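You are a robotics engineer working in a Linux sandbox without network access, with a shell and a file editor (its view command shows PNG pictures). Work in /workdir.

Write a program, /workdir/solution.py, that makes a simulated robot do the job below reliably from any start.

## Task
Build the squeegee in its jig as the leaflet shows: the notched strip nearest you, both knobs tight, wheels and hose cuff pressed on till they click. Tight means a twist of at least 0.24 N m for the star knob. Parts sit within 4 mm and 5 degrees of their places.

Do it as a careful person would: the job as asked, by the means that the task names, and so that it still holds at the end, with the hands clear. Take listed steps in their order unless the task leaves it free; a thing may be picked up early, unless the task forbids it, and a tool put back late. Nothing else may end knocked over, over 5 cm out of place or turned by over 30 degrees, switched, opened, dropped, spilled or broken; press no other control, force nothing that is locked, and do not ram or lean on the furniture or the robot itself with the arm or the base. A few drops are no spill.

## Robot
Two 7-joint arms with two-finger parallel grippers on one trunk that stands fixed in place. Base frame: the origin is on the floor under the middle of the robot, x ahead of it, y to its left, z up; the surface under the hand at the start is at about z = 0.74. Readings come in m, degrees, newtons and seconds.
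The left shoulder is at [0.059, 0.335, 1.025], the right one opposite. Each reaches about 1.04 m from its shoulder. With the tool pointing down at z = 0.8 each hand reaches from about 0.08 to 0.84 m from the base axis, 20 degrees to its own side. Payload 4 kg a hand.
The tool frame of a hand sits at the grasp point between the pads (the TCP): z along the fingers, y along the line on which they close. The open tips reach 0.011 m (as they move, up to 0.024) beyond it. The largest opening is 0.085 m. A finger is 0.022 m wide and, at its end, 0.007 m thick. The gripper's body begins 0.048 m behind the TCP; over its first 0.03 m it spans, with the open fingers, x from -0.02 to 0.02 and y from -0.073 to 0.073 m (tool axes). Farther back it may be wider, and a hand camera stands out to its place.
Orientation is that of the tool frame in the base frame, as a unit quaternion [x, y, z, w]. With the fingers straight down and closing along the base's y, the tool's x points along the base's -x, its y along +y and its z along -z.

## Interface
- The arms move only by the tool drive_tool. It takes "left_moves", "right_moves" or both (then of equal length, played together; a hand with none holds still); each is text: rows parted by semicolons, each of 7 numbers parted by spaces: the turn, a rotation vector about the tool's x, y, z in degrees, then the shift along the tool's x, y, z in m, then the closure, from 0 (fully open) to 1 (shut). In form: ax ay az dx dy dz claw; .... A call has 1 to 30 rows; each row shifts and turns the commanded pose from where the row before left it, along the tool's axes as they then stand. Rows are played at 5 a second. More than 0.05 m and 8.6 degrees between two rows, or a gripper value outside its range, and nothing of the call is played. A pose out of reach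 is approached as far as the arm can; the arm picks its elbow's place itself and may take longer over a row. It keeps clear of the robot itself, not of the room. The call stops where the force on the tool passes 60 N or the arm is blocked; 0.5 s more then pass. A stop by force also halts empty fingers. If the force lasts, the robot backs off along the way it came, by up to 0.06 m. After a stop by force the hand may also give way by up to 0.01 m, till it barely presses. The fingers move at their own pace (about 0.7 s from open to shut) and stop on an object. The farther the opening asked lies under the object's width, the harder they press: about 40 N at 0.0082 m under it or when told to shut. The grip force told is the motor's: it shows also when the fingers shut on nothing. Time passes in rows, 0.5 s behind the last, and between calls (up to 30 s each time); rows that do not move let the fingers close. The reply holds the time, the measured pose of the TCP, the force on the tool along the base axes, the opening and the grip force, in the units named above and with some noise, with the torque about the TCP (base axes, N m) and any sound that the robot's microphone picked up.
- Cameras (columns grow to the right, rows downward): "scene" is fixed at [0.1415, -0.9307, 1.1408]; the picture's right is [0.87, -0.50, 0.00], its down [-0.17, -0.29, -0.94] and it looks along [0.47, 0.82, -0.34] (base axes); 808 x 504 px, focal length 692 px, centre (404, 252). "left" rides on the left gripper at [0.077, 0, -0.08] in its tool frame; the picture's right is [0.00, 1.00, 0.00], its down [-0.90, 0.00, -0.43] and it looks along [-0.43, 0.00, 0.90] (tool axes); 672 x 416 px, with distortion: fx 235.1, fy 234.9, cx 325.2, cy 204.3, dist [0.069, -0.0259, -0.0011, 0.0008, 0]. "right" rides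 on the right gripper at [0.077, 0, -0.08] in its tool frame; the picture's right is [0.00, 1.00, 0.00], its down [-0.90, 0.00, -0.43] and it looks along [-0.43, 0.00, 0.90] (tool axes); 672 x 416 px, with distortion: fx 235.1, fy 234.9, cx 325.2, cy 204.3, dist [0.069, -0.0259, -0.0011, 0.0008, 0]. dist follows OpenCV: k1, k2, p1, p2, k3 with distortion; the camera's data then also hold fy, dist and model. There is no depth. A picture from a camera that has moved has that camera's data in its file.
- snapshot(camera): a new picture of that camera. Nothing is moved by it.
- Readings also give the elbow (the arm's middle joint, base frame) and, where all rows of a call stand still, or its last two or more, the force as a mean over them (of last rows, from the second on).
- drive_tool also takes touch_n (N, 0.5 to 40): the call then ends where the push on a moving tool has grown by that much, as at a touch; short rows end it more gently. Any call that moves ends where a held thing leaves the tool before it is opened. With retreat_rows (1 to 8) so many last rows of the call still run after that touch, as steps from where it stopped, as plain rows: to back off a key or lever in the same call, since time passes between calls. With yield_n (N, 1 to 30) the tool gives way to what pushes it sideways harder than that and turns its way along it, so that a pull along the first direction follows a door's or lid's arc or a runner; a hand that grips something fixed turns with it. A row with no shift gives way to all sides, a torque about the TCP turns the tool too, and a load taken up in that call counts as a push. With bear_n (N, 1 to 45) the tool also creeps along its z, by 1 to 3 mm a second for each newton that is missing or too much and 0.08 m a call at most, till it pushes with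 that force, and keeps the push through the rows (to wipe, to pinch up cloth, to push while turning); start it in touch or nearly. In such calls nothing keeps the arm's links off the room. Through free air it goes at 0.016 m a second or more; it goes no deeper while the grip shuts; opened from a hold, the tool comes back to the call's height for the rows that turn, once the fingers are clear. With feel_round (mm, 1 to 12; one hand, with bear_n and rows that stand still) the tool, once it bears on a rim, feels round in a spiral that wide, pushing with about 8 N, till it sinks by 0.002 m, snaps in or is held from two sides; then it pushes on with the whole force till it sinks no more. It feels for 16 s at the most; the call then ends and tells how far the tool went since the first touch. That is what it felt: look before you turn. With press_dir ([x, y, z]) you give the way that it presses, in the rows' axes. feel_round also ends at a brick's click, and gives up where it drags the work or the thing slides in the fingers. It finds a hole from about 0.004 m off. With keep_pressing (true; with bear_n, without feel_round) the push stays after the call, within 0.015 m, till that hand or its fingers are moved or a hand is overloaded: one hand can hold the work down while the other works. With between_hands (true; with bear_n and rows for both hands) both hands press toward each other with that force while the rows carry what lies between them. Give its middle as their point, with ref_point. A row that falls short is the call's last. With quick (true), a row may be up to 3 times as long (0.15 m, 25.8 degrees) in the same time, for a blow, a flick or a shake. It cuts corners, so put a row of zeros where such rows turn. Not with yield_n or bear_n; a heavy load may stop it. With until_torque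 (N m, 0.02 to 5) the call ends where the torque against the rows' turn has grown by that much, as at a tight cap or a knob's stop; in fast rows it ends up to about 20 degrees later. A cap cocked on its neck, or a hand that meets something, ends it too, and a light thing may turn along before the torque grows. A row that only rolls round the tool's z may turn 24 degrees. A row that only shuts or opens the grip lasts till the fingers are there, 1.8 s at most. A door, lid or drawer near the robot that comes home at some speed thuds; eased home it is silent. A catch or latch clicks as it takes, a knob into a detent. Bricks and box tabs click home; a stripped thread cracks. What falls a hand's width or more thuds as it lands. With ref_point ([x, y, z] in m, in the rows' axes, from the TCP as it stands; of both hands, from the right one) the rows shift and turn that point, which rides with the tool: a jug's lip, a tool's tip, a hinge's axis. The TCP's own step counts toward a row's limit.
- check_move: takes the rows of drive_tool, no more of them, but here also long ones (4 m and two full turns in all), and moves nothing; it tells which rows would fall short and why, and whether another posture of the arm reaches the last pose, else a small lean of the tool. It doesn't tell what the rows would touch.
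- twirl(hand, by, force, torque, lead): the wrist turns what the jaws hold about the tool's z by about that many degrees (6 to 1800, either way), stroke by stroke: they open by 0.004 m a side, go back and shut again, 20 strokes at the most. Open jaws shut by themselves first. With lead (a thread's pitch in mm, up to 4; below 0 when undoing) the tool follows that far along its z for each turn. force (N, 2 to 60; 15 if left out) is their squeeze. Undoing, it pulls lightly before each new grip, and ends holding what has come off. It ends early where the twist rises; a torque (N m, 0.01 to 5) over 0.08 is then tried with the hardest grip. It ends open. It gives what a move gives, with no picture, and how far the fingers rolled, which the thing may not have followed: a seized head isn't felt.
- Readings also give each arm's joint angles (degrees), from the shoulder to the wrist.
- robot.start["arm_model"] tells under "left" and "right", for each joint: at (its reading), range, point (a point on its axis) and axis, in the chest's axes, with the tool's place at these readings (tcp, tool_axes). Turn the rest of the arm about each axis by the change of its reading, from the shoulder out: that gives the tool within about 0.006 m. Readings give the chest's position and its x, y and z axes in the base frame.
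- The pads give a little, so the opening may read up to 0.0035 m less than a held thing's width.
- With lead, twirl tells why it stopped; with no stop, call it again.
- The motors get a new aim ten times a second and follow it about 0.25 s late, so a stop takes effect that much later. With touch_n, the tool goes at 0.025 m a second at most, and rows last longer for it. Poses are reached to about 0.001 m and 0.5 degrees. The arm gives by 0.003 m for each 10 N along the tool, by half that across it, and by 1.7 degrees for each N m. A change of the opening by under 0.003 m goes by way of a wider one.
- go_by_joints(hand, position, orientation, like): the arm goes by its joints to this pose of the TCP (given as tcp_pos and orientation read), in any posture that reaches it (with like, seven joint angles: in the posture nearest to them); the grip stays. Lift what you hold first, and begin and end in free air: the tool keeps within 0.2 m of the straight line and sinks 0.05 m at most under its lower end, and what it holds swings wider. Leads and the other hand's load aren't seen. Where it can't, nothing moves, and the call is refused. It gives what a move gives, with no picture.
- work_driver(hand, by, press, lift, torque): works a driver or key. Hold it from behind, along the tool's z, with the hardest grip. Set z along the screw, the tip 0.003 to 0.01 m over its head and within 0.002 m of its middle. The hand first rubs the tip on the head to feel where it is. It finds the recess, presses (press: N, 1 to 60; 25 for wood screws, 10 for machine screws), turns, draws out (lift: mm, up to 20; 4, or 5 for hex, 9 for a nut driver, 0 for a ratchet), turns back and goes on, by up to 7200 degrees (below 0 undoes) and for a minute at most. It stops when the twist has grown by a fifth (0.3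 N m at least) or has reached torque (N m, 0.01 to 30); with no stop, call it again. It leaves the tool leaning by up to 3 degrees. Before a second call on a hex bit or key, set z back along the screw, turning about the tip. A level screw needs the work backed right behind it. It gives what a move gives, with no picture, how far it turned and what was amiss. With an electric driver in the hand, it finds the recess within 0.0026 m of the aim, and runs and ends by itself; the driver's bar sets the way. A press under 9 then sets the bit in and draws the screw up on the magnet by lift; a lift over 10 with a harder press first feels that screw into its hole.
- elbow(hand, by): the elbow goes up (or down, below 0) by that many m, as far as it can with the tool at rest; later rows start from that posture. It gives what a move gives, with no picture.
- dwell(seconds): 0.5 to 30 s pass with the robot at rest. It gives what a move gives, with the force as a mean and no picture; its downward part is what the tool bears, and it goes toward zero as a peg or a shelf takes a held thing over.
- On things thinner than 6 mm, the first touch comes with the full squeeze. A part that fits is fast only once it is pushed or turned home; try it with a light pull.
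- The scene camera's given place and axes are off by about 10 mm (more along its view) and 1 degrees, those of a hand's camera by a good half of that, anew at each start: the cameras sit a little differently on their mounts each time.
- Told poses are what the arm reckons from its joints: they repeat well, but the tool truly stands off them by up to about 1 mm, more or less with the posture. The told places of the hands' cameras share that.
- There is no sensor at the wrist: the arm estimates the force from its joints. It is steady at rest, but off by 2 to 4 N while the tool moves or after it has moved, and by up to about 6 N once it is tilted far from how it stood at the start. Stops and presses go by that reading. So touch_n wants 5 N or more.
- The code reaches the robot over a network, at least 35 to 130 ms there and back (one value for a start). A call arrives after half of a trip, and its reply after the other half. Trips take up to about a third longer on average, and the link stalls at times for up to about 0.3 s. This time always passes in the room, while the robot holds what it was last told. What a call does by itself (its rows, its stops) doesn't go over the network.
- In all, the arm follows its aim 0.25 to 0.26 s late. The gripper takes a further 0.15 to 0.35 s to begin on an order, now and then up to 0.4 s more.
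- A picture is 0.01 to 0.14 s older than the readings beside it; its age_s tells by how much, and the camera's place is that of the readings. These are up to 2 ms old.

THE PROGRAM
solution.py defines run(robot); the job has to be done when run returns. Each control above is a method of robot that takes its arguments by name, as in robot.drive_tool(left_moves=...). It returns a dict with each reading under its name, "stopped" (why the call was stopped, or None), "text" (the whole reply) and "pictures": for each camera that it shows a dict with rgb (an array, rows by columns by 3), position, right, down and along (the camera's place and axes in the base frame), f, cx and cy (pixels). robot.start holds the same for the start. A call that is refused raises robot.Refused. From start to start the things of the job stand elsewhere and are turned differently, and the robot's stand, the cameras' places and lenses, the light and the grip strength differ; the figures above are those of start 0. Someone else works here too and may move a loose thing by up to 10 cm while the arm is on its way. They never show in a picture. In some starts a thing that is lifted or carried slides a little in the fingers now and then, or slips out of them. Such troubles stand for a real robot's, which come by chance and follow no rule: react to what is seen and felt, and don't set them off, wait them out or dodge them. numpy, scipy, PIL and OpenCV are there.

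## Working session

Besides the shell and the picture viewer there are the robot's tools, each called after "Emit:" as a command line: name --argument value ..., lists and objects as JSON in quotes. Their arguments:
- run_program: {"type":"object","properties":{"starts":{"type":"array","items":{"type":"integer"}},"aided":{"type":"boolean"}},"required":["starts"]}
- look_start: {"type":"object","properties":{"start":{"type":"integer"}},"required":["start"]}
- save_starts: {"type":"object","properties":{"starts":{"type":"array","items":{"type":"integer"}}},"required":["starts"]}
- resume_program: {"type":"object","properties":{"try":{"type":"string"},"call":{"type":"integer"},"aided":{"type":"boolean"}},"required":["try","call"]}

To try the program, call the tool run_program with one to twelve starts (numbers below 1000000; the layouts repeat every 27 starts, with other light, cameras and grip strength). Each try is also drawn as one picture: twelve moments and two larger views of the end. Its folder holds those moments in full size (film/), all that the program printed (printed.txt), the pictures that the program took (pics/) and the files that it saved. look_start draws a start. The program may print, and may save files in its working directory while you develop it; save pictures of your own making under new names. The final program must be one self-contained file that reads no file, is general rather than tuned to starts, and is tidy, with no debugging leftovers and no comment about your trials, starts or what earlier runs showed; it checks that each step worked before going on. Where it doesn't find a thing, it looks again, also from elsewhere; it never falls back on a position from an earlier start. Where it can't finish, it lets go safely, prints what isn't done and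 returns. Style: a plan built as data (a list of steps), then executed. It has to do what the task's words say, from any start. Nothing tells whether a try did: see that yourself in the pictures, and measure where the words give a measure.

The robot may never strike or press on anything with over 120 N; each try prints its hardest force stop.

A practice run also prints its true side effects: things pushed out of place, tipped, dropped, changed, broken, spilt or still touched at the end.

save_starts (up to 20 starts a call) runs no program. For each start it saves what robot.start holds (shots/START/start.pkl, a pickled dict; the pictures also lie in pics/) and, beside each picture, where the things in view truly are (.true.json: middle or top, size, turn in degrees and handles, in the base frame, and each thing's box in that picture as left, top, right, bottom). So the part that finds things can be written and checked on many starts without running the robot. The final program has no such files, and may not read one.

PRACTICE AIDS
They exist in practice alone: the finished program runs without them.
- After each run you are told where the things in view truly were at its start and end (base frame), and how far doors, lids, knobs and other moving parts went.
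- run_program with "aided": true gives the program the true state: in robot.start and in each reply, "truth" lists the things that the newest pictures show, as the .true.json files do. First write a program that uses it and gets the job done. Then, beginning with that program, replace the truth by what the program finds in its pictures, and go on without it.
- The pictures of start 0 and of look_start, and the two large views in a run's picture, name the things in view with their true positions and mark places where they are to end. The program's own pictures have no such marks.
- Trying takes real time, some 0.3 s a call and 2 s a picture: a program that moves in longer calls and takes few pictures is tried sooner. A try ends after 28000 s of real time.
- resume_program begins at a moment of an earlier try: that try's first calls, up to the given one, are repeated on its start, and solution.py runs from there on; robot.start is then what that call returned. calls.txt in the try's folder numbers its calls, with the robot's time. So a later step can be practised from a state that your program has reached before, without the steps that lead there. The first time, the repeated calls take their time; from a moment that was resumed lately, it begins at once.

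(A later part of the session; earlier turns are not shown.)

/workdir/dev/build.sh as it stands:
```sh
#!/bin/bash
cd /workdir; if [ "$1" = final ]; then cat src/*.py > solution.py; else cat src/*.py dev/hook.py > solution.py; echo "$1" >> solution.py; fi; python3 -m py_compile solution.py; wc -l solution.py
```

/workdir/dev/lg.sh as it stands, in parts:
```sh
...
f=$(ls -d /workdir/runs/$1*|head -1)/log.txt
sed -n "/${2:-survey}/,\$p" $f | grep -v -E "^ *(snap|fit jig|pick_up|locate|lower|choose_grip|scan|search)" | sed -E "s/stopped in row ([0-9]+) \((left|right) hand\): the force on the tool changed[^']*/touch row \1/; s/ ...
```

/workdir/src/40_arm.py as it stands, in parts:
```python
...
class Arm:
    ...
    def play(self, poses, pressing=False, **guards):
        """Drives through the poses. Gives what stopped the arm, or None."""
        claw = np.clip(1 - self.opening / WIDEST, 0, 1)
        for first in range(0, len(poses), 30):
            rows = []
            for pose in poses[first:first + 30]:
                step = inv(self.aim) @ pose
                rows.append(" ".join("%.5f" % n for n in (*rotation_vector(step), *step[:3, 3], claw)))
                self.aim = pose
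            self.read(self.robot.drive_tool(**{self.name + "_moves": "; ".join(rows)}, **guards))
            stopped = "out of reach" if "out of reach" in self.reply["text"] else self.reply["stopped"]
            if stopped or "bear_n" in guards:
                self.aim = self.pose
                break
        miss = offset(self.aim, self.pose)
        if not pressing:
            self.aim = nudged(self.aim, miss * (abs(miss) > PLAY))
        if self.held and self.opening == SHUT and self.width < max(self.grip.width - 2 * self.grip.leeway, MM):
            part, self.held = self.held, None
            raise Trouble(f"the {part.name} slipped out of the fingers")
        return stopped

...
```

Emit:
run_program --starts '[7,33,30]' --aided true

```text
start 7: the program ran to its end; ended at 450 s after 247 calls; force stops 0; side effects: none; picture: runs/026_start7/film.png
truly, at the start (base frame, m): squeegee frame middle [0.511, 0.02, 0.758], turned 101.0 degrees; notched rubber strip middle [0.651, 0.296, 0.767], turned -6.0 degrees; plain rubber strip middle [0.656, 0.349, 0.767], turned -6.0 degrees; squeegee cover middle [0.558, -0.28, 0.755], turned 177.0 degrees; star knob middle [0.503, -0.469, 0.751], turned -20.0 degrees; star knob middle [0.75, -0.274, 0.751], turned 168.0 degrees; bumper wheel middle [0.64, -0.385, 0.747], turned 69.0 degrees; bumper wheel middle [0.865, -0.354, 0.747], turned 82.0 degrees; hose cuff middle [0.626, 0.484, 0.762], turned 106.0 degrees; strip rack middle [0.654, 0.326, 0.752], turned -6.0 degrees
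truly, at the end (base frame, m): squeegee frame middle [0.639, -0.011, 0.79], turned -90.0 degrees; notched rubber strip middle [0.651, 0.296, 0.767], turned -6.0 degrees; plain rubber strip middle [0.656, 0.349, 0.767], turned -6.0 degrees; squeegee cover middle [0.646, -0.01, 0.799], turned -90.0 degrees; star knob middle [0.503, -0.469, 0.751], turned -20.0 degrees; star knob middle [0.75, -0.274, 0.751], turned 168.0 degrees; bumper wheel middle [0.629, 0.169, 0.792], turned 62.0 degrees; bumper wheel middle [0.628, -0.191, 0.792], turned 45.0 degrees; hose cuff middle [0.656, -0.01, 0.821], turned 109.0 degrees; leaflet middle [0.924, -0.062, 0.873], turned -89.0 degrees; strip rack middle [0.654, 0.326, 0.752], turned -6.0 degrees
The squeegee is built.
calls 247 pictures 66 t 449.8 cpu 59

start 33: the program ran to its end; ended at 396 s after 217 calls; force stops 0; side effects: none; picture: runs/026_start33/film.png
truly, at the start (base frame, m): squeegee frame middle [0.498, 0.076, 0.758], turned -90.0 degrees; notched rubber strip middle [0.758, 0.187, 0.761], turned 90.0 degrees; plain rubber strip middle [0.635, 0.557, 0.761], turned -13.0 degrees; squeegee cover middle [0.626, -0.249, 0.755], turned 164.0 degrees; star knob middle [0.581, 0.01, 0.751], turned 77.0 degrees; star knob middle [0.736, -0.413, 0.751], turned 76.0 degrees; bumper wheel middle [0.545, -0.485, 0.747], turned -8.0 degrees; bumper wheel middle [0.42, -0.329, 0.747], turned -160.0 degrees; hose cuff middle [0.696, 0.234, 0.762], turned 124.0 degrees; strip rack middle [0.595, 0.349, 0.752], turned 0.0 degrees
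truly, at the end (base frame, m): squeegee frame middle [0.638, 0.04, 0.79], turned -90.0 degrees; notched rubber strip middle [0.758, 0.187, 0.761], turned 90.0 degrees; plain rubber strip middle [0.635, 0.557, 0.761], turned -13.0 degrees; squeegee cover middle [0.644, 0.039, 0.799], turned -90.0 degrees; star knob middle [0.581, 0.01, 0.751], turned 77.0 degrees; star knob middle [0.736, -0.413, 0.751], turned 76.0 degrees; bumper wheel middle [0.628, 0.22, 0.792], turned -8.0 degrees; bumper wheel middle [0.628, -0.14, 0.792], turned -158.0 degrees; hose cuff middle [0.654, 0.039, 0.821], turned 125.0 degrees; strip rack middle [0.595, 0.349, 0.752], turned 0.0 degrees; leaflet middle [0.918, 0.004, 0.873], turned -88.0 degrees
The squeegee is built.
calls 217 pictures 63 t 395.5 cpu 60

start 30: the program ran to its end; ended at 412 s after 208 calls; force stops 0; side effects: none; picture: runs/026_start30/film.png
truly, at the start (base frame, m): squeegee frame middle [0.342, -0.13, 0.758], turned 97.0 degrees; notched rubber strip middle [0.421, 0.192, 0.767], turned -2.0 degrees; plain rubber strip middle [0.426, 0.129, 0.761], turned -177.0 degrees; squeegee cover middle [0.679, -0.506, 0.755], turned 110.0 degrees; star knob middle [0.535, -0.308, 0.751], turned -58.0 degrees; star knob middle [0.453, -0.566, 0.751], turned 80.0 degrees; bumper wheel middle [0.457, -0.368, 0.747], turned -135.0 degrees; bumper wheel middle [0.564, -0.125, 0.747], turned 130.0 degrees; hose cuff middle [0.423, 0.342, 0.762], turned 179.0 degrees; strip rack middle [0.422, 0.223, 0.752], turned -2.0 degrees; leaflet middle [0.767, 0.007, 0.873], turned -78.0 degrees
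truly, at the end (base frame, m): squeegee frame middle [0.487, -0.109, 0.79], turned -90.0 degrees; notched rubber strip middle [0.421, 0.192, 0.767], turned -2.0 degrees; plain rubber strip middle [0.426, 0.129, 0.761], turned -177.0 degrees; squeegee cover middle [0.493, -0.108, 0.799], turned -90.0 degrees; star knob middle [0.535, -0.308, 0.751], turned -58.0 degrees; star knob middle [0.453, -0.566, 0.751], turned 80.0 degrees; bumper wheel middle [0.477, -0.289, 0.792], turned -133.0 degrees; bumper wheel middle [0.476, 0.071, 0.792], turned -140.0 degrees; hose cuff middle [0.503, -0.108, 0.821], turned 179.0 degrees; strip rack middle [0.422, 0.223, 0.752], turned -2.0 degrees; leaflet middle [0.767, 0.007, 0.873], turned -78.0 degrees
The squeegee is built.
calls 208 pictures 60 t 412.3 cpu 60
```

```bash
cd /workdir; for r in runs/026_*; do echo $r; sed -n '/put_in first wheel/,$p' $r/log.txt | awk '/^ *click/{p=1} /snap [0-9]/{p=0} p' | grep -E "^ *(click|INJ|\[[0-9]|-> left)" | grep -v "cost" | sed -E "s/ +/ /g; s/drive_tool //; s/ cpu=[0-9]+//; s/.(left|right) joints allow[^]]*\]//; s/stopped in row ([0-9]+) \((left|right) hand\): the force on the tool changed by as much as was asked/touch \1/" | cut -c1-200; done | head -90
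```

```text
runs/026_start30
 click right (t=284.9)
 [132 right t=287.0] [ 479.3 -287.8 827.7] F [0.7, 0.1, 0.9] w 0.0437 ["touch 8; the commanded pose now lies on the row's line, as far along as the tool got"]
 -> left 19.1
 [133 right t=291.6] [ 477.1 -289.3 809.5] F [1.8, 0.9, -0.4] w 0.0437 ['the right tool went since the first touch: [-0.0023, -0.0018, -0.018]', 'heard: snap', 'stopped in row 3 (right hand): it sank 
 [134 right t=292.6] [ 477.1 -289.3 809.5] F [0.8, 0.8, 3.9] w 0.0437 []
 -> left 0.9
 [135 right t=293.8] [ 477.1 -289.3 809.5] F [1.8, 1.0, -0.3] w 0.0437 ["touch 3; the commanded pose now lies on the row's line, as far along as the tool got"]
 -> left 25.0
 [136 right t=295.0] [ 477.1 -289.3 809.5] F [1.6, 1.0, -0.6] w 0.0535 []
 [137 right t=296.6] [ 477.4 -289.5 829.6] F [1.2, 0.8, -0.5] w 0.0535 []
 [138 right t=297.7] [ 477.5 -289.2 869.6] F [1.0, -0.6, 0.0] w 0.0535 []
 click right (t=339.6)
 [168 right t=343.0] [476.4 70.6 810.3] F [0.7, -1.3, 4.2] w 0.0432 ['heard: snap']
 -> left 1.4
 [169 right t=344.3] [476.4 70.6 810.3] F [1.5, -0.3, 0.7] w 0.0432 ["touch 4; the commanded pose now lies on the row's line, as far along as the tool got"]
 -> left 25.0
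 [170 right t=345.5] [475.5 70.9 810.2] F [1.8, -0.4, -0.2] w 0.0545 []
 [171 right t=346.9] [475.7 70.2 830.1] F [0.3, -0.6, 0.1] w 0.0545 []
 [172 right t=347.9] [475.3 70.3 870.1] F [0.9, -0.2, 0.7] w 0.0545 []
 click left (t=391.2)
 [199 left t=394.2] [ 502.4 -108.4 846.1] F [1.8, -3.8, 5.1] w 0.0331 ['heard: snap']
 -> left 1.3
 [200 left t=395.5] [ 502.4 -108.4 846.1] F [1.3, -2.2, 1.1] w 0.0331 ["touch 4; the commanded pose now lies on the row's line, as far along as the tool got"]
 -> left 25.0
 [201 left t=396.7] [ 501. -106.7 846. ] F [-2.1, -0.5, -0.7] w 0.0432 []
 [202 left t=398.3] [ 500.7 -107. 866.2] F [-1.6, 0.4, -2.4] w 0.0432 []
 [203 left t=399.5] [ 501.3 -106.5 906. ] F [-1.0, 0.0, -0.8] w 0.0432 []
runs/026_start33
 click right (t=242.6)
 [127 right t=246.0] [ 628.1 -140.1 810.1] F [0.1, 2.3, 4.0] w 0.0429 ['heard: snap']
 -> left 0.5
 [128 right t=247.4] [ 628.1 -140.1 810.1] F [0.7, 0.3, 0.3] w 0.0429 ["touch 4; the commanded pose now lies on the row's line, as far along as the tool got"]
 -> left 25.0
 [129 right t=248.9] [ 628. -141.6 810.2] F [0.1, -0.9, -0.3] w 0.0536 []
 [130 right t=250.6] [ 628.6 -141.5 829.8] F [-1.6, 0.0, -0.6] w 0.0536 []
 [131 right t=252.4] [ 628.8 -142. 869.6] F [-1.4, -0.9, 0.0] w 0.0536 []
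 click left (t=327.8)
 [177 left t=331.2] [628.7 220.7 811.2] F [-4.6, -3.9, 7.2] w 0.0429 ['heard: snap']
 -> left 1.5
 [178 left t=332.4] [628.7 220.6 811.2] F [-3.1, -2.5, 1.6] w 0.0429 ["touch 3; the commanded pose now lies on the row's line, as far along as the tool got"]
 -> left 25.0
 [179 left t=333.9] [628.4 223. 810.9] F [-1.1, -0.1, -0.4] w 0.0536 []
 [180 left t=335.3] [628.6 223.2 830.5] F [-2.1, -0.6, -1.0] w 0.0536 []
 [181 left t=336.4] [628.9 222.8 870.9] F [-1.4, -0.4, -0.8] w 0.0536 []
 click left (t=375.5)
 [208 left t=378.5] [654.8 39.3 846.6] F [-0.4, 1.9, 6.5] w 0.0333 ['heard: snap']
 -> left 1.7
 [209 left t=379.9] [654.8 39.3 846.7] F [-1.3, 1.9, 2.8] w 0.0333 ["touch 4; the commanded pose now lies on the row's line, as far along as the tool got"]
 -> left 25.1
 [210 left t=381.1] [653.5 37.5 846.3] F [-1.1, -0.4, 1.0] w 0.0433 []
 [211 left t=382.7] [653.6 38.1 866.9] F [-1.4, -0.9, -1.5] w 0.0433 []
 [212 left t=383.7] [654.2 37.8 906.4] F [-1.6, -0.3, 0.1] w 0.0433 []
runs/026_start7
 click right (t=282.7)
 [149 right t=284.8] [ 628.9 -190.7 828.8] F [0.3, -1.3, -0.4] w 0.0439 ["touch 8; the commanded pose now lies on the row's line, as far along as the tool got"]
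 -> left 17.8
 [150 right t=287.4] [ 628.7 -190.5 812.2] F [0.0, -1.7, 2.1] w 0.0439 ['the right tool went since the first touch: [-0.0001, 0.0003, -0.0007]', 'heard: snap', 'stopped in row 3 (right hand): it sank 
 [151 right t=288.4] [ 628.7 -190.5 812.2] F [-1.5, -2.4, 6.6] w 0.0439 []
 -> left 1.2
 [152 right t=289.7] [ 628.7 -190.5 812.2] F [0.3, -1.8, 2.4] w 0.0439 ["touch 4; the commanded pose now lies on the row's line, as far along as the tool got"]
 -> left 25.0
 [153 right t=290.9] [ 628.7 -190.5 812.2] F [0.6, -1.6, 1.3] w 0.0541 []
 [154 right t=292.6] [ 628.6 -190.7 832.7] F [0.7, -1.7, 1.1] w 0.0541 []
 [155 right t=293.7] [ 628.9 -190.1 871.6] F [0.5, -1.2, 0.2] w 0.0541 []
 click left (t=375.5)
 [206 left t=377.8] [628.9 169. 829.2] F [-0.3, -1.0, -0.7] w 0.0437 ["touch 9; the commanded pose now lies on the row's line, as far along as the tool got"]
 -> left 18.9
 [207 left t=380.8] [628.5 168.8 811.8] F [1.6, -0.7, -0.1] w 0.0437 ['the left tool went since the first touch: [-0.0005, -0.0002, -0.017]', 'heard: snap', 'stopped in row 3 (left hand): it sank and 
 [208 left t=381.8] [628.5 168.8 811.8] F [-0.3, -0.1, 4.9] w 0.0437 []
 -> left 1.5
 [209 left t=383.1] [628.5 168.8 811.8] F [1.4, -0.6, 0.5] w 0.0437 ["touch 4; the commanded pose now lies on the row's line, as far along as the tool got"]
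 -> left 25.0
 [210 left t=385.0] [628.3 168.7 812.6] F [1.2, -0.6, -0.3] w 0.0545 []
 [211 left t=386.6] [628.8 168.9 832.4] F [0.6, -0.2, -0.6] w 0.0545 []
 [212 left t=387.7] [628.3 168.6 872.1] F [0.8, -0.2, -1.5] w 0.0545 []
 click left (t=427.4)
 [238 left t=430.3] [656.5 -9.8 845.5] F [-2.2, -0.4, 4.3] w 0.0331 ['heard: snap']
 -> left 1.4
 [239 left t=431.7] [656.5 -9.8 845.5] F [-1.0, -0.6, -0.2] w 0.0331 ["touch 4; the commanded pose now lies on the row's line, as far along as the tool got"]
 -> left 25.0
 [240 left t=432.9] [656.8 -9. 845. ] F [0.2, -0.5, -0.9] w 0.0432 []
 [241 left t=434.4] [657. -9. 865.3] F [0.8, 0.0, -1.0] w 0.0432 []
 [242 left t=435.3] [657.2 -8.7 905.2] F [0.3, -0.3, -1.7] w 0.0432 []
```

```bash
cd /workdir; rm -rf dev/src_v4; cp -r src dev/src_v4; dev/build.sh final
```

```text
1687 solution.py
```

Emit:
run_program --starts '[100,101,102,103,104,105,106,107,108,109,110,111]'

```text
start 100: the program ran to its end; ended at 1346 s after 520 calls; force stops 0; side effects: none; picture: runs/027_start100/film.png
truly, at the start (base frame, m): squeegee frame middle [0.412, 0.031, 0.758], turned -94.0 degrees; notched rubber strip middle [0.686, 0.188, 0.761], turned -89.0 degrees; plain rubber strip middle [0.615, 0.095, 0.767], turned 89.0 degrees; squeegee cover middle [0.543, -0.227, 0.755], turned 180.0 degrees; star knob middle [0.551, -0.343, 0.751], turned -66.0 degrees; star knob middle [0.422, -0.363, 0.751], turned 65.0 degrees; bumper wheel middle [0.726, -0.33, 0.747], turned -78.0 degrees; bumper wheel middle [0.647, -0.408, 0.747], turned 18.0 degrees; hose cuff middle [0.394, 0.385, 0.762], turned -22.0 degrees; strip rack middle [0.545, 0.349, 0.752], turned 0.0 degrees
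truly, at the end (base frame, m): squeegee frame middle [0.588, 0.041, 0.79], turned -90.0 degrees; notched rubber strip middle [0.581, 0.041, 0.771], turned -90.0 degrees; squeegee cover middle [0.595, 0.041, 0.799], turned -90.0 degrees; star knob middle [0.597, -0.055, 0.81], turned -97.0 degrees; star knob middle [0.599, 0.135, 0.81], turned 29.0 degrees; bumper wheel middle [0.577, -0.139, 0.792], turned -60.0 degrees; bumper wheel middle [0.577, 0.221, 0.792], turned 17.0 degrees; hose cuff middle [0.605, 0.041, 0.821], turned -67.0 degrees; strip rack middle [0.545, 0.349, 0.752], turned 0.0 degrees
Trying to screw the second knob tight: the second knob slipped out of the fingers.
Trying to press the hose cuff on: the cuff slipped out of the fingers.
The squeegee is built.

start 101: the program ran to its end; ended at 1182 s after 587 calls; force stops 0; side effects: none; picture: runs/027_start101/film.png
truly, at the start (base frame, m): squeegee frame middle [0.467, 0.024, 0.758], turned -98.0 degrees; notched rubber strip middle [0.669, 0.184, 0.753], turned -63.0 degrees; plain rubber strip middle [0.538, 0.387, 0.767], turned 6.0 degrees; squeegee cover middle [0.529, -0.244, 0.755], turned 177.0 degrees; star knob middle [0.38, -0.372, 0.751], turned 53.0 degrees; star knob middle [0.644, -0.041, 0.751], turned -112.0 degrees; bumper wheel middle [0.626, -0.355, 0.747], turned 171.0 degrees; bumper wheel middle [0.76, -0.365, 0.747], turned -36.0 degrees; hose cuff middle [0.411, 0.494, 0.762], turned 28.0 degrees; strip rack middle [0.541, 0.364, 0.752], turned 6.0 degrees
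truly, at the end (base frame, m): squeegee frame middle [0.587, 0.04, 0.79], turned -90.0 degrees; notched rubber strip middle [0.58, 0.04, 0.771], turned -90.0 degrees; plain rubber strip middle [0.571, 0.131, 0.786], turned -60.0 degrees; squeegee cover middle [0.529, -0.244, 0.755], turned 177.0 degrees; star knob middle [0.38, -0.372, 0.751], turned 53.0 degrees; star knob middle [0.676, -0.127, 0.751], turned -104.0 degrees; bumper wheel middle [0.626, -0.355, 0.747], turned 171.0 degrees; bumper wheel middle [0.76, -0.365, 0.747], turned -36.0 degrees; hose cuff middle [0.411, 0.494, 0.762], turned 28.0 degrees; strip rack middle [0.541, 0.364, 0.752], turned 6.0 degrees
Trying to put the plain strip into the far slot: the plain strip slipped out of the fingers.
Trying to put the plain strip into the far slot: the plain strip was not found.
Trying to put the plain strip into the far slot: the plain strip was not found.
Trying to put the plain strip into the far slot: the plain strip was not found.
Trying to put the plain strip into the far slot: the plain strip was not found.
Trying to put the plain strip into the far slot: the plain strip was not found.
Trying to put the plain strip into the far slot: the plain strip was not found.
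Trying to put the plain strip into the far slot: the plain strip was not found.
Not done: put the plain strip into the far slot; lay the cover on; screw the first knob tight; screw the second knob tight; press the first wheel on; press the second wheel on; press the hose cuff on.

start 102: the program ran to its end; ended at 1032 s after 350 calls; force stops 0; side effects: none; picture: runs/027_start102/film.png
truly, at the start (base frame, m): squeegee frame middle [0.454, -0.063, 0.758], turned -90.0 degrees; notched rubber strip middle [0.53, 0.205, 0.767], turned -3.0 degrees; plain rubber strip middle [0.533, 0.259, 0.767], turned -3.0 degrees; squeegee cover middle [0.486, -0.327, 0.755], turned 0.0 degrees; star knob middle [0.426, -0.46, 0.751], turned 165.0 degrees; star knob middle [0.519, -0.41, 0.751], turned -153.0 degrees; bumper wheel middle [0.669, -0.106, 0.747], turned -73.0 degrees; bumper wheel middle [0.734, -0.311, 0.747], turned -11.0 degrees; hose cuff middle [0.505, 0.408, 0.762], turned -4.0 degrees; strip rack middle [0.532, 0.236, 0.752], turned -3.0 degrees; leaflet middle [0.827, 0.047, 0.873], turned -93.0 degrees
truly, at the end (base frame, m): squeegee frame middle [0.538, -0.061, 0.79], turned -90.0 degrees; notched rubber strip middle [0.531, -0.061, 0.771], turned -90.0 degrees; squeegee cover middle [0.545, -0.061, 0.799], turned -90.0 degrees; star knob middle [0.546, 0.034, 0.81], turned 143.0 degrees; star knob middle [0.545, -0.155, 0.81], turned 176.0 degrees; bumper wheel middle [0.527, -0.241, 0.792], turned -71.0 degrees; bumper wheel middle [0.528, 0.119, 0.792], turned 23.0 degrees; hose cuff middle [0.555, -0.061, 0.821], turned -1.0 degrees; strip rack middle [0.532, 0.234, 0.752], turned -3.0 degrees
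The squeegee is built.

start 103: the program ran to its end; ended at 1048 s after 341 calls; force stops 0; side effects: none; picture: runs/027_start103/film.png
truly, at the start (base frame, m): squeegee frame middle [0.438, -0.06, 0.758], turned -90.0 degrees; notched rubber strip middle [0.361, 0.006, 0.761], turned 89.0 degrees; plain rubber strip middle [0.582, 0.258, 0.767], turned -12.0 degrees; squeegee cover middle [0.603, -0.367, 0.755], turned -176.0 degrees; star knob middle [0.377, -0.52, 0.751], turned 119.0 degrees; star knob middle [0.502, -0.564, 0.751], turned -95.0 degrees; bumper wheel middle [0.531, -0.147, 0.747], turned -159.0 degrees; bumper wheel middle [0.615, -0.567, 0.747], turned 50.0 degrees; hose cuff middle [0.637, 0.466, 0.762], turned 15.0 degrees; strip rack middle [0.577, 0.235, 0.752], turned -12.0 degrees
truly, at the end (base frame, m): squeegee frame middle [0.587, -0.06, 0.79], turned -90.0 degrees; notched rubber strip middle [0.579, -0.061, 0.771], turned -90.0 degrees; squeegee cover middle [0.594, -0.06, 0.799], turned -90.0 degrees; star knob middle [0.597, 0.036, 0.81], turned 85.0 degrees; star knob middle [0.596, -0.155, 0.81], turned -130.0 degrees; bumper wheel middle [0.577, 0.12, 0.792], turned 121.0 degrees; bumper wheel middle [0.577, -0.24, 0.792], turned 50.0 degrees; hose cuff middle [0.604, -0.06, 0.821], turned 17.0 degrees; strip rack middle [0.577, 0.235, 0.752], turned -12.0 degrees
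The squeegee is built.

start 104: the program ran to its end; ended at 1229 s after 430 calls; force stops 0; side effects: none; picture: runs/027_start104/film.png
truly, at the start (base frame, m): squeegee frame middle [0.467, 0.084, 0.758], turned -104.0 degrees; notched rubber strip middle [0.627, 0.343, 0.753], turned -8.0 degrees; plain rubber strip middle [0.644, 0.472, 0.767], turned -11.0 degrees; squeegee cover middle [0.659, -0.227, 0.755], turned 172.0 degrees; star knob middle [0.634, -0.064, 0.751], turned 104.0 degrees; star knob middle [0.374, -0.336, 0.751], turned 96.0 degrees; bumper wheel middle [0.714, -0.362, 0.747], turned 33.0 degrees; bumper wheel middle [0.537, -0.362, 0.747], turned 24.0 degrees; hose cuff middle [0.426, 0.433, 0.762], turned 49.0 degrees; strip rack middle [0.665, 0.424, 0.752], turned -12.0 degrees
truly, at the end (base frame, m): squeegee frame middle [0.588, 0.09, 0.79], turned -90.0 degrees; notched rubber strip middle [0.581, 0.091, 0.771], turned -90.0 degrees; plain rubber strip middle [0.611, 0.09, 0.771], turned -90.0 degrees; squeegee cover middle [0.594, 0.09, 0.799], turned -90.0 degrees; star knob middle [0.598, -0.002, 0.81], turned 67.0 degrees; star knob middle [0.598, 0.186, 0.81], turned 65.0 degrees; bumper wheel middle [0.578, 0.27, 0.792], turned -2.0 degrees; bumper wheel middle [0.577, -0.09, 0.792], turned 27.0 degrees; hose cuff middle [0.605, 0.09, 0.821], turned 51.0 degrees; strip rack middle [0.665, 0.424, 0.752], turned -12.0 degrees
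Trying to put the notched strip into the near slot: the notched strip is not where it was.
The squeegee is built.

start 105: the program ran to its end; ended at 1361 s after 505 calls; force stops 0; side effects: none; picture: runs/027_start105/film.png
truly, at the start (base frame, m): squeegee frame middle [0.472, -0.136, 0.758], turned 97.0 degrees; notched rubber strip middle [0.716, 0.185, 0.767], turned 7.0 degrees; plain rubber strip middle [0.709, 0.239, 0.767], turned 7.0 degrees; squeegee cover middle [0.576, -0.398, 0.755], turned 179.0 degrees; star knob middle [0.463, -0.568, 0.751], turned 177.0 degrees; star knob middle [0.566, -0.551, 0.751], turned 135.0 degrees; bumper wheel middle [0.442, -0.481, 0.747], turned -160.0 degrees; bumper wheel middle [0.713, -0.555, 0.747], turned -153.0 degrees; hose cuff middle [0.599, 0.439, 0.762], turned -79.0 degrees; strip rack middle [0.712, 0.215, 0.752], turned 7.0 degrees
truly, at the end (base frame, m): squeegee frame middle [0.638, -0.11, 0.79], turned -90.0 degrees; notched rubber strip middle [0.631, -0.111, 0.771], turned -90.0 degrees; squeegee cover middle [0.645, -0.111, 0.799], turned -90.0 degrees; star knob middle [0.646, -0.203, 0.81], turned 137.0 degrees; star knob middle [0.647, -0.015, 0.81], turned 99.0 degrees; bumper wheel middle [0.627, -0.29, 0.792], turned -157.0 degrees; bumper wheel middle [0.628, 0.07, 0.792], turned 170.0 degrees; hose cuff middle [0.656, -0.111, 0.821], turned -78.0 degrees
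Trying to put the plain strip into the far slot: the fingers did not get round the plain strip.
Trying to lay the cover on: the cover slipped out of the fingers.
The squeegee is built.

start 106: the program ran to its end; ended at 1841 s after 739 calls; force stops 0; side effects: none; picture: runs/027_start106/film.png
truly, at the start (base frame, m): squeegee frame middle [0.538, -0.052, 0.758], turned -91.0 degrees; notched rubber strip middle [0.619, 0.049, 0.761], turned -90.0 degrees; plain rubber strip middle [0.642, 0.315, 0.767], turned 3.0 degrees; squeegee cover middle [0.645, -0.329, 0.755], turned 172.0 degrees; star knob middle [0.862, -0.36, 0.751], turned -107.0 degrees; star knob middle [0.689, -0.441, 0.751], turned -18.0 degrees; bumper wheel middle [0.497, -0.486, 0.747], turned 71.0 degrees; bumper wheel middle [0.8, -0.128, 0.747], turned -104.0 degrees; hose cuff middle [0.743, 0.099, 0.762], turned 176.0 degrees; strip rack middle [0.643, 0.291, 0.752], turned 3.0 degrees
truly, at the end (base frame, m): squeegee frame middle [0.688, -0.061, 0.79], turned -90.0 degrees; notched rubber strip middle [0.681, -0.061, 0.771], turned -90.0 degrees; plain rubber strip middle [0.711, -0.062, 0.771], turned -90.0 degrees; squeegee cover middle [0.694, -0.061, 0.799], turned -90.0 degrees; star knob middle [0.696, -0.155, 0.81], turned -154.0 degrees; star knob middle [0.696, 0.034, 0.81], turned 150.0 degrees; bumper wheel middle [0.677, 0.119, 0.792], turned 55.0 degrees; bumper wheel middle [0.677, -0.241, 0.792], turned -103.0 degrees; hose cuff middle [0.704, -0.061, 0.821], turned 170.0 degrees; strip rack middle [0.643, 0.291, 0.752], turned 2.0 degrees
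Trying to put the plain strip into the far slot: the plain strip slipped out of the fingers.
Trying to screw the second knob tight: the second knob slipped out of the fingers.
Trying to screw the second knob tight: the second knob slipped out of the fingers.
Trying to screw the second knob tight: the fingers did not get round the second knob.
Trying to screw the second knob tight: the second knob slipped out of the fingers.
The squeegee is built.

start 107: the program ran to its end; ended at 1116 s after 392 calls; force stops 0; side effects: none; picture: runs/027_start107/film.png
truly, at the start (base frame, m): squeegee frame middle [0.52, 0.093, 0.758], turned -98.0 degrees; notched rubber strip middle [0.553, 0.47, 0.761], turned 12.0 degrees; plain rubber strip middle [0.62, 0.616, 0.761], turned 164.0 degrees; squeegee cover middle [0.585, -0.199, 0.755], turned -179.0 degrees; star knob middle [0.724, -0.41, 0.751], turned -116.0 degrees; star knob middle [0.895, -0.153, 0.751], turned 158.0 degrees; bumper wheel middle [0.476, -0.313, 0.747], turned 97.0 degrees; bumper wheel middle [0.844, -0.269, 0.747], turned 3.0 degrees; hose cuff middle [0.715, 0.271, 0.762], turned -120.0 degrees; strip rack middle [0.595, 0.399, 0.752], turned 0.0 degrees
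truly, at the end (base frame, m): squeegee frame middle [0.638, 0.091, 0.79], turned -90.0 degrees; notched rubber strip middle [0.631, 0.09, 0.771], turned -90.0 degrees; squeegee cover middle [0.645, 0.091, 0.799], turned -90.0 degrees; star knob middle [0.647, -0.004, 0.81], turned -127.0 degrees; star knob middle [0.646, 0.185, 0.81], turned -167.0 degrees; bumper wheel middle [0.628, -0.089, 0.792], turned 82.0 degrees; bumper wheel middle [0.628, 0.271, 0.792], turned -15.0 degrees; hose cuff middle [0.655, 0.091, 0.821], turned -116.0 degrees; strip rack middle [0.595, 0.399, 0.752], turned 0.0 degrees
The squeegee is built.

start 108: the program ran to its end; ended at 1038 s after 339 calls; force stops 0; side effects: none; picture: runs/027_start108/film.png
truly, at the start (base frame, m): squeegee frame middle [0.561, -0.02, 0.758], turned -88.0 degrees; notched rubber strip middle [0.628, 0.248, 0.767], turned -1.0 degrees; plain rubber strip middle [0.629, 0.302, 0.767], turned -1.0 degrees; squeegee cover middle [0.706, -0.365, 0.755], turned 177.0 degrees; star knob middle [0.478, -0.163, 0.751], turned 83.0 degrees; star knob middle [0.513, -0.412, 0.751], turned -2.0 degrees; bumper wheel middle [0.655, -0.53, 0.747], turned 150.0 degrees; bumper wheel middle [0.495, -0.476, 0.747], turned -94.0 degrees; hose cuff middle [0.625, 0.424, 0.762], turned -50.0 degrees; strip rack middle [0.629, 0.278, 0.752], turned -1.0 degrees
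truly, at the end (base frame, m): squeegee frame middle [0.637, -0.06, 0.79], turned -90.0 degrees; notched rubber strip middle [0.63, -0.059, 0.771], turned -90.0 degrees; squeegee cover middle [0.643, -0.06, 0.799], turned -90.0 degrees; star knob middle [0.648, -0.153, 0.81], turned 50.0 degrees; star knob middle [0.648, 0.033, 0.81], turned -25.0 degrees; bumper wheel middle [0.627, -0.24, 0.792], turned 169.0 degrees; bumper wheel middle [0.627, 0.12, 0.792], turned -149.0 degrees; hose cuff middle [0.654, -0.06, 0.821], turned -53.0 degrees; strip rack middle [0.629, 0.278, 0.752], turned -1.0 degrees
The squeegee is built.

start 109: the program ran to its end; ended at 1402 s after 515 calls; force stops 0; side effects: none; picture: runs/027_start109/film.png
truly, at the start (base frame, m): squeegee frame middle [0.464, 0.053, 0.758], turned -74.0 degrees; notched rubber strip middle [0.535, 0.493, 0.761], turned 157.0 degrees; plain rubber strip middle [0.521, 0.367, 0.767], turned -3.0 degrees; squeegee cover middle [0.537, -0.239, 0.755], turned 175.0 degrees; star knob middle [0.577, -0.411, 0.751], turned 120.0 degrees; star knob middle [0.814, -0.373, 0.751], turned -10.0 degrees; bumper wheel middle [0.74, -0.229, 0.747], turned 105.0 degrees; bumper wheel middle [0.452, -0.363, 0.747], turned -106.0 degrees; hose cuff middle [0.672, 0.136, 0.762], turned 56.0 degrees; strip rack middle [0.52, 0.343, 0.752], turned -3.0 degrees; leaflet middle [0.857, 0.14, 0.873], turned -86.0 degrees
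truly, at the end (base frame, m): squeegee frame middle [0.588, 0.04, 0.79], turned -90.0 degrees; notched rubber strip middle [0.581, 0.041, 0.771], turned -90.0 degrees; squeegee cover middle [0.594, 0.041, 0.799], turned -90.0 degrees; star knob middle [0.596, -0.052, 0.81], turned 121.0 degrees; star knob middle [0.598, 0.133, 0.81], turned -42.0 degrees; bumper wheel middle [0.577, 0.22, 0.792], turned 123.0 degrees; bumper wheel middle [0.578, -0.14, 0.792], turned -103.0 degrees; hose cuff middle [0.604, 0.041, 0.821], turned 58.0 degrees; strip rack middle [0.52, 0.342, 0.752], turned -3.0 degrees
Trying to lay the frame into the jig: the frame does not sit in its place.
Trying to screw the first knob tight: the fingers did not get round the first knob.
Trying to screw the first knob tight: the first knob is not where it was.
The squeegee is built.

start 110: the program ran to its end; ended at 1167 s after 441 calls; force stops 0; side effects: none; picture: runs/027_start110/film.png
truly, at the start (base frame, m): squeegee frame middle [0.373, -0.084, 0.758], turned 89.0 degrees; notched rubber strip middle [0.649, 0.062, 0.753], turned -110.0 degrees; plain rubber strip middle [0.456, 0.294, 0.767], turned 1.0 degrees; squeegee cover middle [0.547, -0.378, 0.755], turned -167.0 degrees; star knob middle [0.611, -0.192, 0.751], turned 177.0 degrees; star knob middle [0.618, -0.536, 0.751], turned 65.0 degrees; bumper wheel middle [0.808, -0.358, 0.747], turned 42.0 degrees; bumper wheel middle [0.447, -0.507, 0.747], turned -114.0 degrees; hose cuff middle [0.598, 0.377, 0.762], turned -106.0 degrees; strip rack middle [0.456, 0.271, 0.752], turned 1.0 degrees
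truly, at the end (base frame, m): squeegee frame middle [0.537, -0.06, 0.79], turned -90.0 degrees; notched rubber strip middle [0.529, -0.06, 0.771], turned -90.0 degrees; squeegee cover middle [0.543, -0.059, 0.799], turned -90.0 degrees; star knob middle [0.545, -0.153, 0.81], turned 139.0 degrees; star knob middle [0.548, 0.035, 0.81], turned 31.0 degrees; bumper wheel middle [0.526, 0.12, 0.792], turned 152.0 degrees; bumper wheel middle [0.527, -0.24, 0.792], turned 176.0 degrees; hose cuff middle [0.554, -0.059, 0.821], turned -108.0 degrees; strip rack middle [0.456, 0.27, 0.752], turned 1.0 degrees
Trying to press the first wheel on: the first wheel is not where it was.
The squeegee is built.

start 111: the program ran to its end; ended at 1231 s after 421 calls; force stops 0; side effects: none; picture: runs/027_start111/film.png
truly, at the start (base frame, m): squeegee frame middle [0.342, -0.13, 0.758], turned 97.0 degrees; notched rubber strip middle [0.421, 0.192, 0.767], turned -2.0 degrees; plain rubber strip middle [0.426, 0.128, 0.761], turned -177.0 degrees; squeegee cover middle [0.679, -0.506, 0.755], turned 110.0 degrees; star knob middle [0.534, -0.309, 0.751], turned -58.0 degrees; star knob middle [0.453, -0.567, 0.751], turned 80.0 degrees; bumper wheel middle [0.457, -0.368, 0.747], turned -135.0 degrees; bumper wheel middle [0.564, -0.126, 0.747], turned 130.0 degrees; hose cuff middle [0.423, 0.342, 0.762], turned 179.0 degrees; strip rack middle [0.422, 0.223, 0.752], turned -2.0 degrees; leaflet middle [0.767, 0.006, 0.873], turned -78.0 degrees
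truly, at the end (base frame, m): squeegee frame middle [0.487, -0.111, 0.79], turned -90.0 degrees; notched rubber strip middle [0.48, -0.11, 0.771], turned -90.0 degrees; squeegee cover middle [0.495, -0.111, 0.799], turned -90.0 degrees; star knob middle [0.498, -0.204, 0.81], turned 18.0 degrees; star knob middle [0.498, -0.016, 0.81], turned 50.0 degrees; bumper wheel middle [0.477, -0.291, 0.792], turned -136.0 degrees; bumper wheel middle [0.477, 0.069, 0.792], turned -140.0 degrees; hose cuff middle [0.505, -0.111, 0.821], turned 177.0 degrees; strip rack middle [0.422, 0.223, 0.752], turned -2.0 degrees
Trying to screw the first knob tight: the first knob does not get tight.
The squeegee is built.
```

```bash
cd /workdir; ls runs/027_start101 runs/027_start101/pics | head -30; ls runs/027_start101/pics | wc -l; cat runs/027_start101/pics/$(ls runs/027_start101/pics | grep json | sed -n 20p); cmp solution.py <(cat src/*.py) && echo same
```

```text
runs/027_start101:
calls.txt
film
film.png
pics
printed.txt
solution.py

runs/027_start101/pics:
000_left.json
000_left.png
000_right.json
000_right.png
000_scene.json
000_scene.png
010_left.json
010_left.png
012_left.json
012_left.png
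015_left.json
015_left.png
017_left.json
017_left.png
020_left.json
020_left.png
022_left.json
022_left.png
025_left.json
025_left.png
029_right.json
488
{"position": [0.5946, -0.096, 0.9745], "right": [-0.3388, -0.9408, -0.0018], "down": [-0.8475, 0.3045, 0.435], "along": [-0.4087, 0.1489, -0.9005], "f": 235.1, "cx": 325.2, "cy": 204.3, "fy": 234.9, "dist": [0.069, -0.0259, -0.0011, 0.0008, 0], "model": "radial", "age_s": 0.03}same
```

View /workdir/runs/027_start101/film.png

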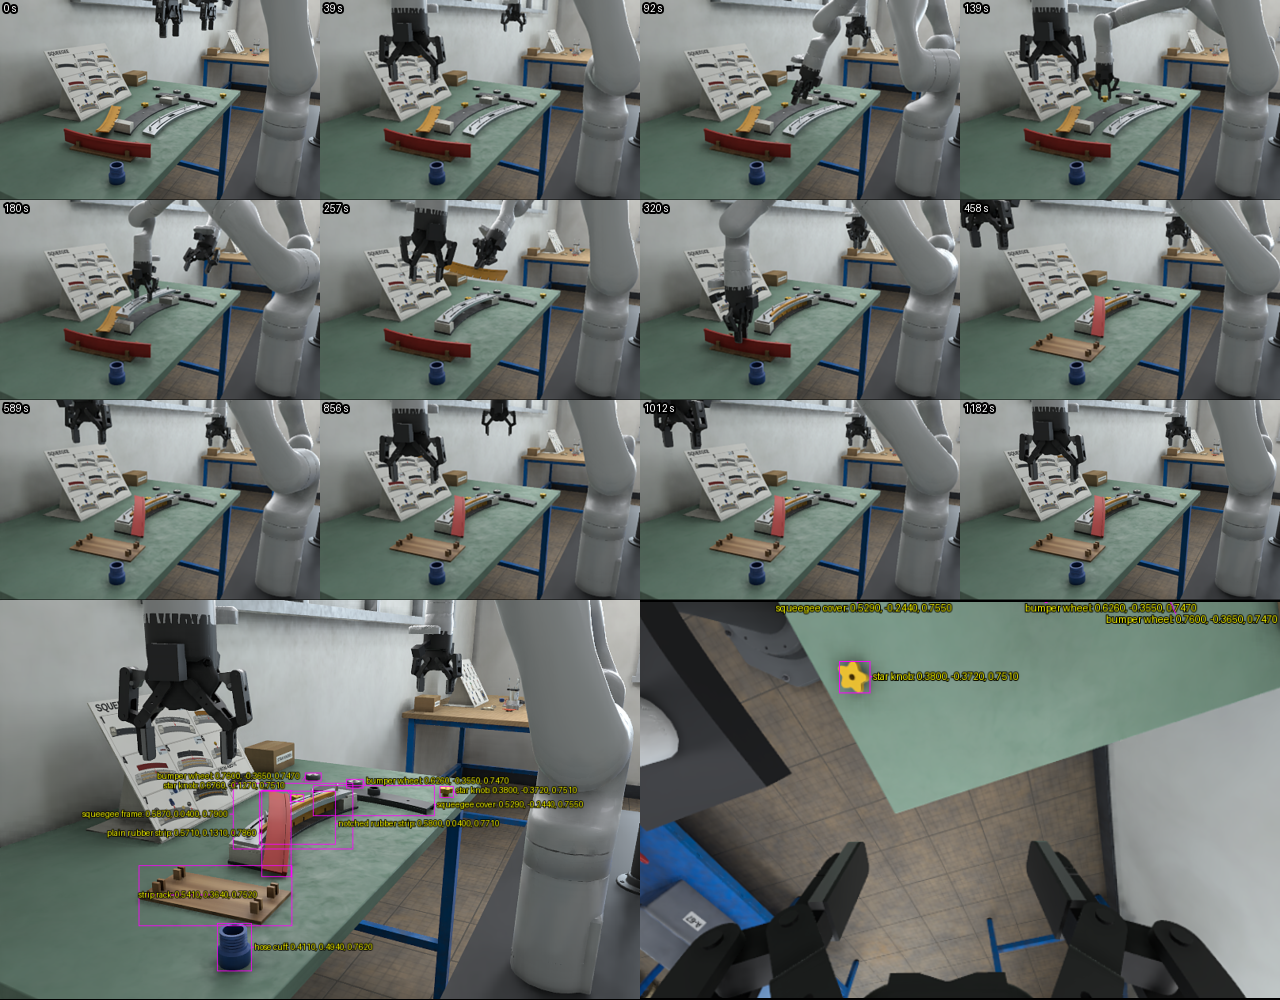

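```bash
cd /workdir && ls runs/027_start101 && ls runs/027_start101/pics | head -80 && cat runs/027_start101/printed.txt | head -60
```

```text
calls.txt
film
film.png
pics
printed.txt
solution.py
000_left.json
000_left.png
000_right.json
000_right.png
000_scene.json
000_scene.png
010_left.json
010_left.png
012_left.json
012_left.png
015_left.json
015_left.png
017_left.json
017_left.png
020_left.json
020_left.png
022_left.json
022_left.png
025_left.json
025_left.png
029_right.json
029_right.png
031_right.json
031_right.png
033_right.json
033_right.png
036_right.json
036_right.png
038_right.json
038_right.png
041_right.json
041_right.png
043_right.json
043_right.png
048_left.json
048_left.png
050_left.json
050_left.png
052_left.json
052_left.png
056_right.json
056_right.png
059_right.json
059_right.png
061_right.json
061_right.png
066_right.json
066_right.png
068_right.json
068_right.png
071_right.json
071_right.png
088_left.json
088_left.png
090_left.json
090_left.png
092_left.json
092_left.png
101_left.json
101_left.png
104_right.json
104_right.png
105_left.json
105_left.png
114_left.json
114_left.png
116_left.json
116_left.png
118_left.json
118_left.png
120_left.json
120_left.png
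123_left.json
123_left.png
138_right.json
138_right.png
139_left.json
139_left.png
141_right.json
141_right.png
Trying to put the plain strip into the far slot: the plain strip slipped out of the fingers.
Trying to put the plain strip into the far slot: the plain strip was not found.
Trying to put the plain strip into the far slot: the plain strip was not found.
Trying to put the plain strip into the far slot: the plain strip was not found.
Trying to put the plain strip into the far slot: the plain strip was not found.
Trying to put the plain strip into the far slot: the plain strip was not found.
Trying to put the plain strip into the far slot: the plain strip was not found.
Trying to put the plain strip into the far slot: the plain strip was not found.
Not done: put the plain strip into the far slot; lay the cover on; screw the first knob tight; screw the second knob tight; press the first wheel on; press the second wheel on; press the hose cuff on.
```

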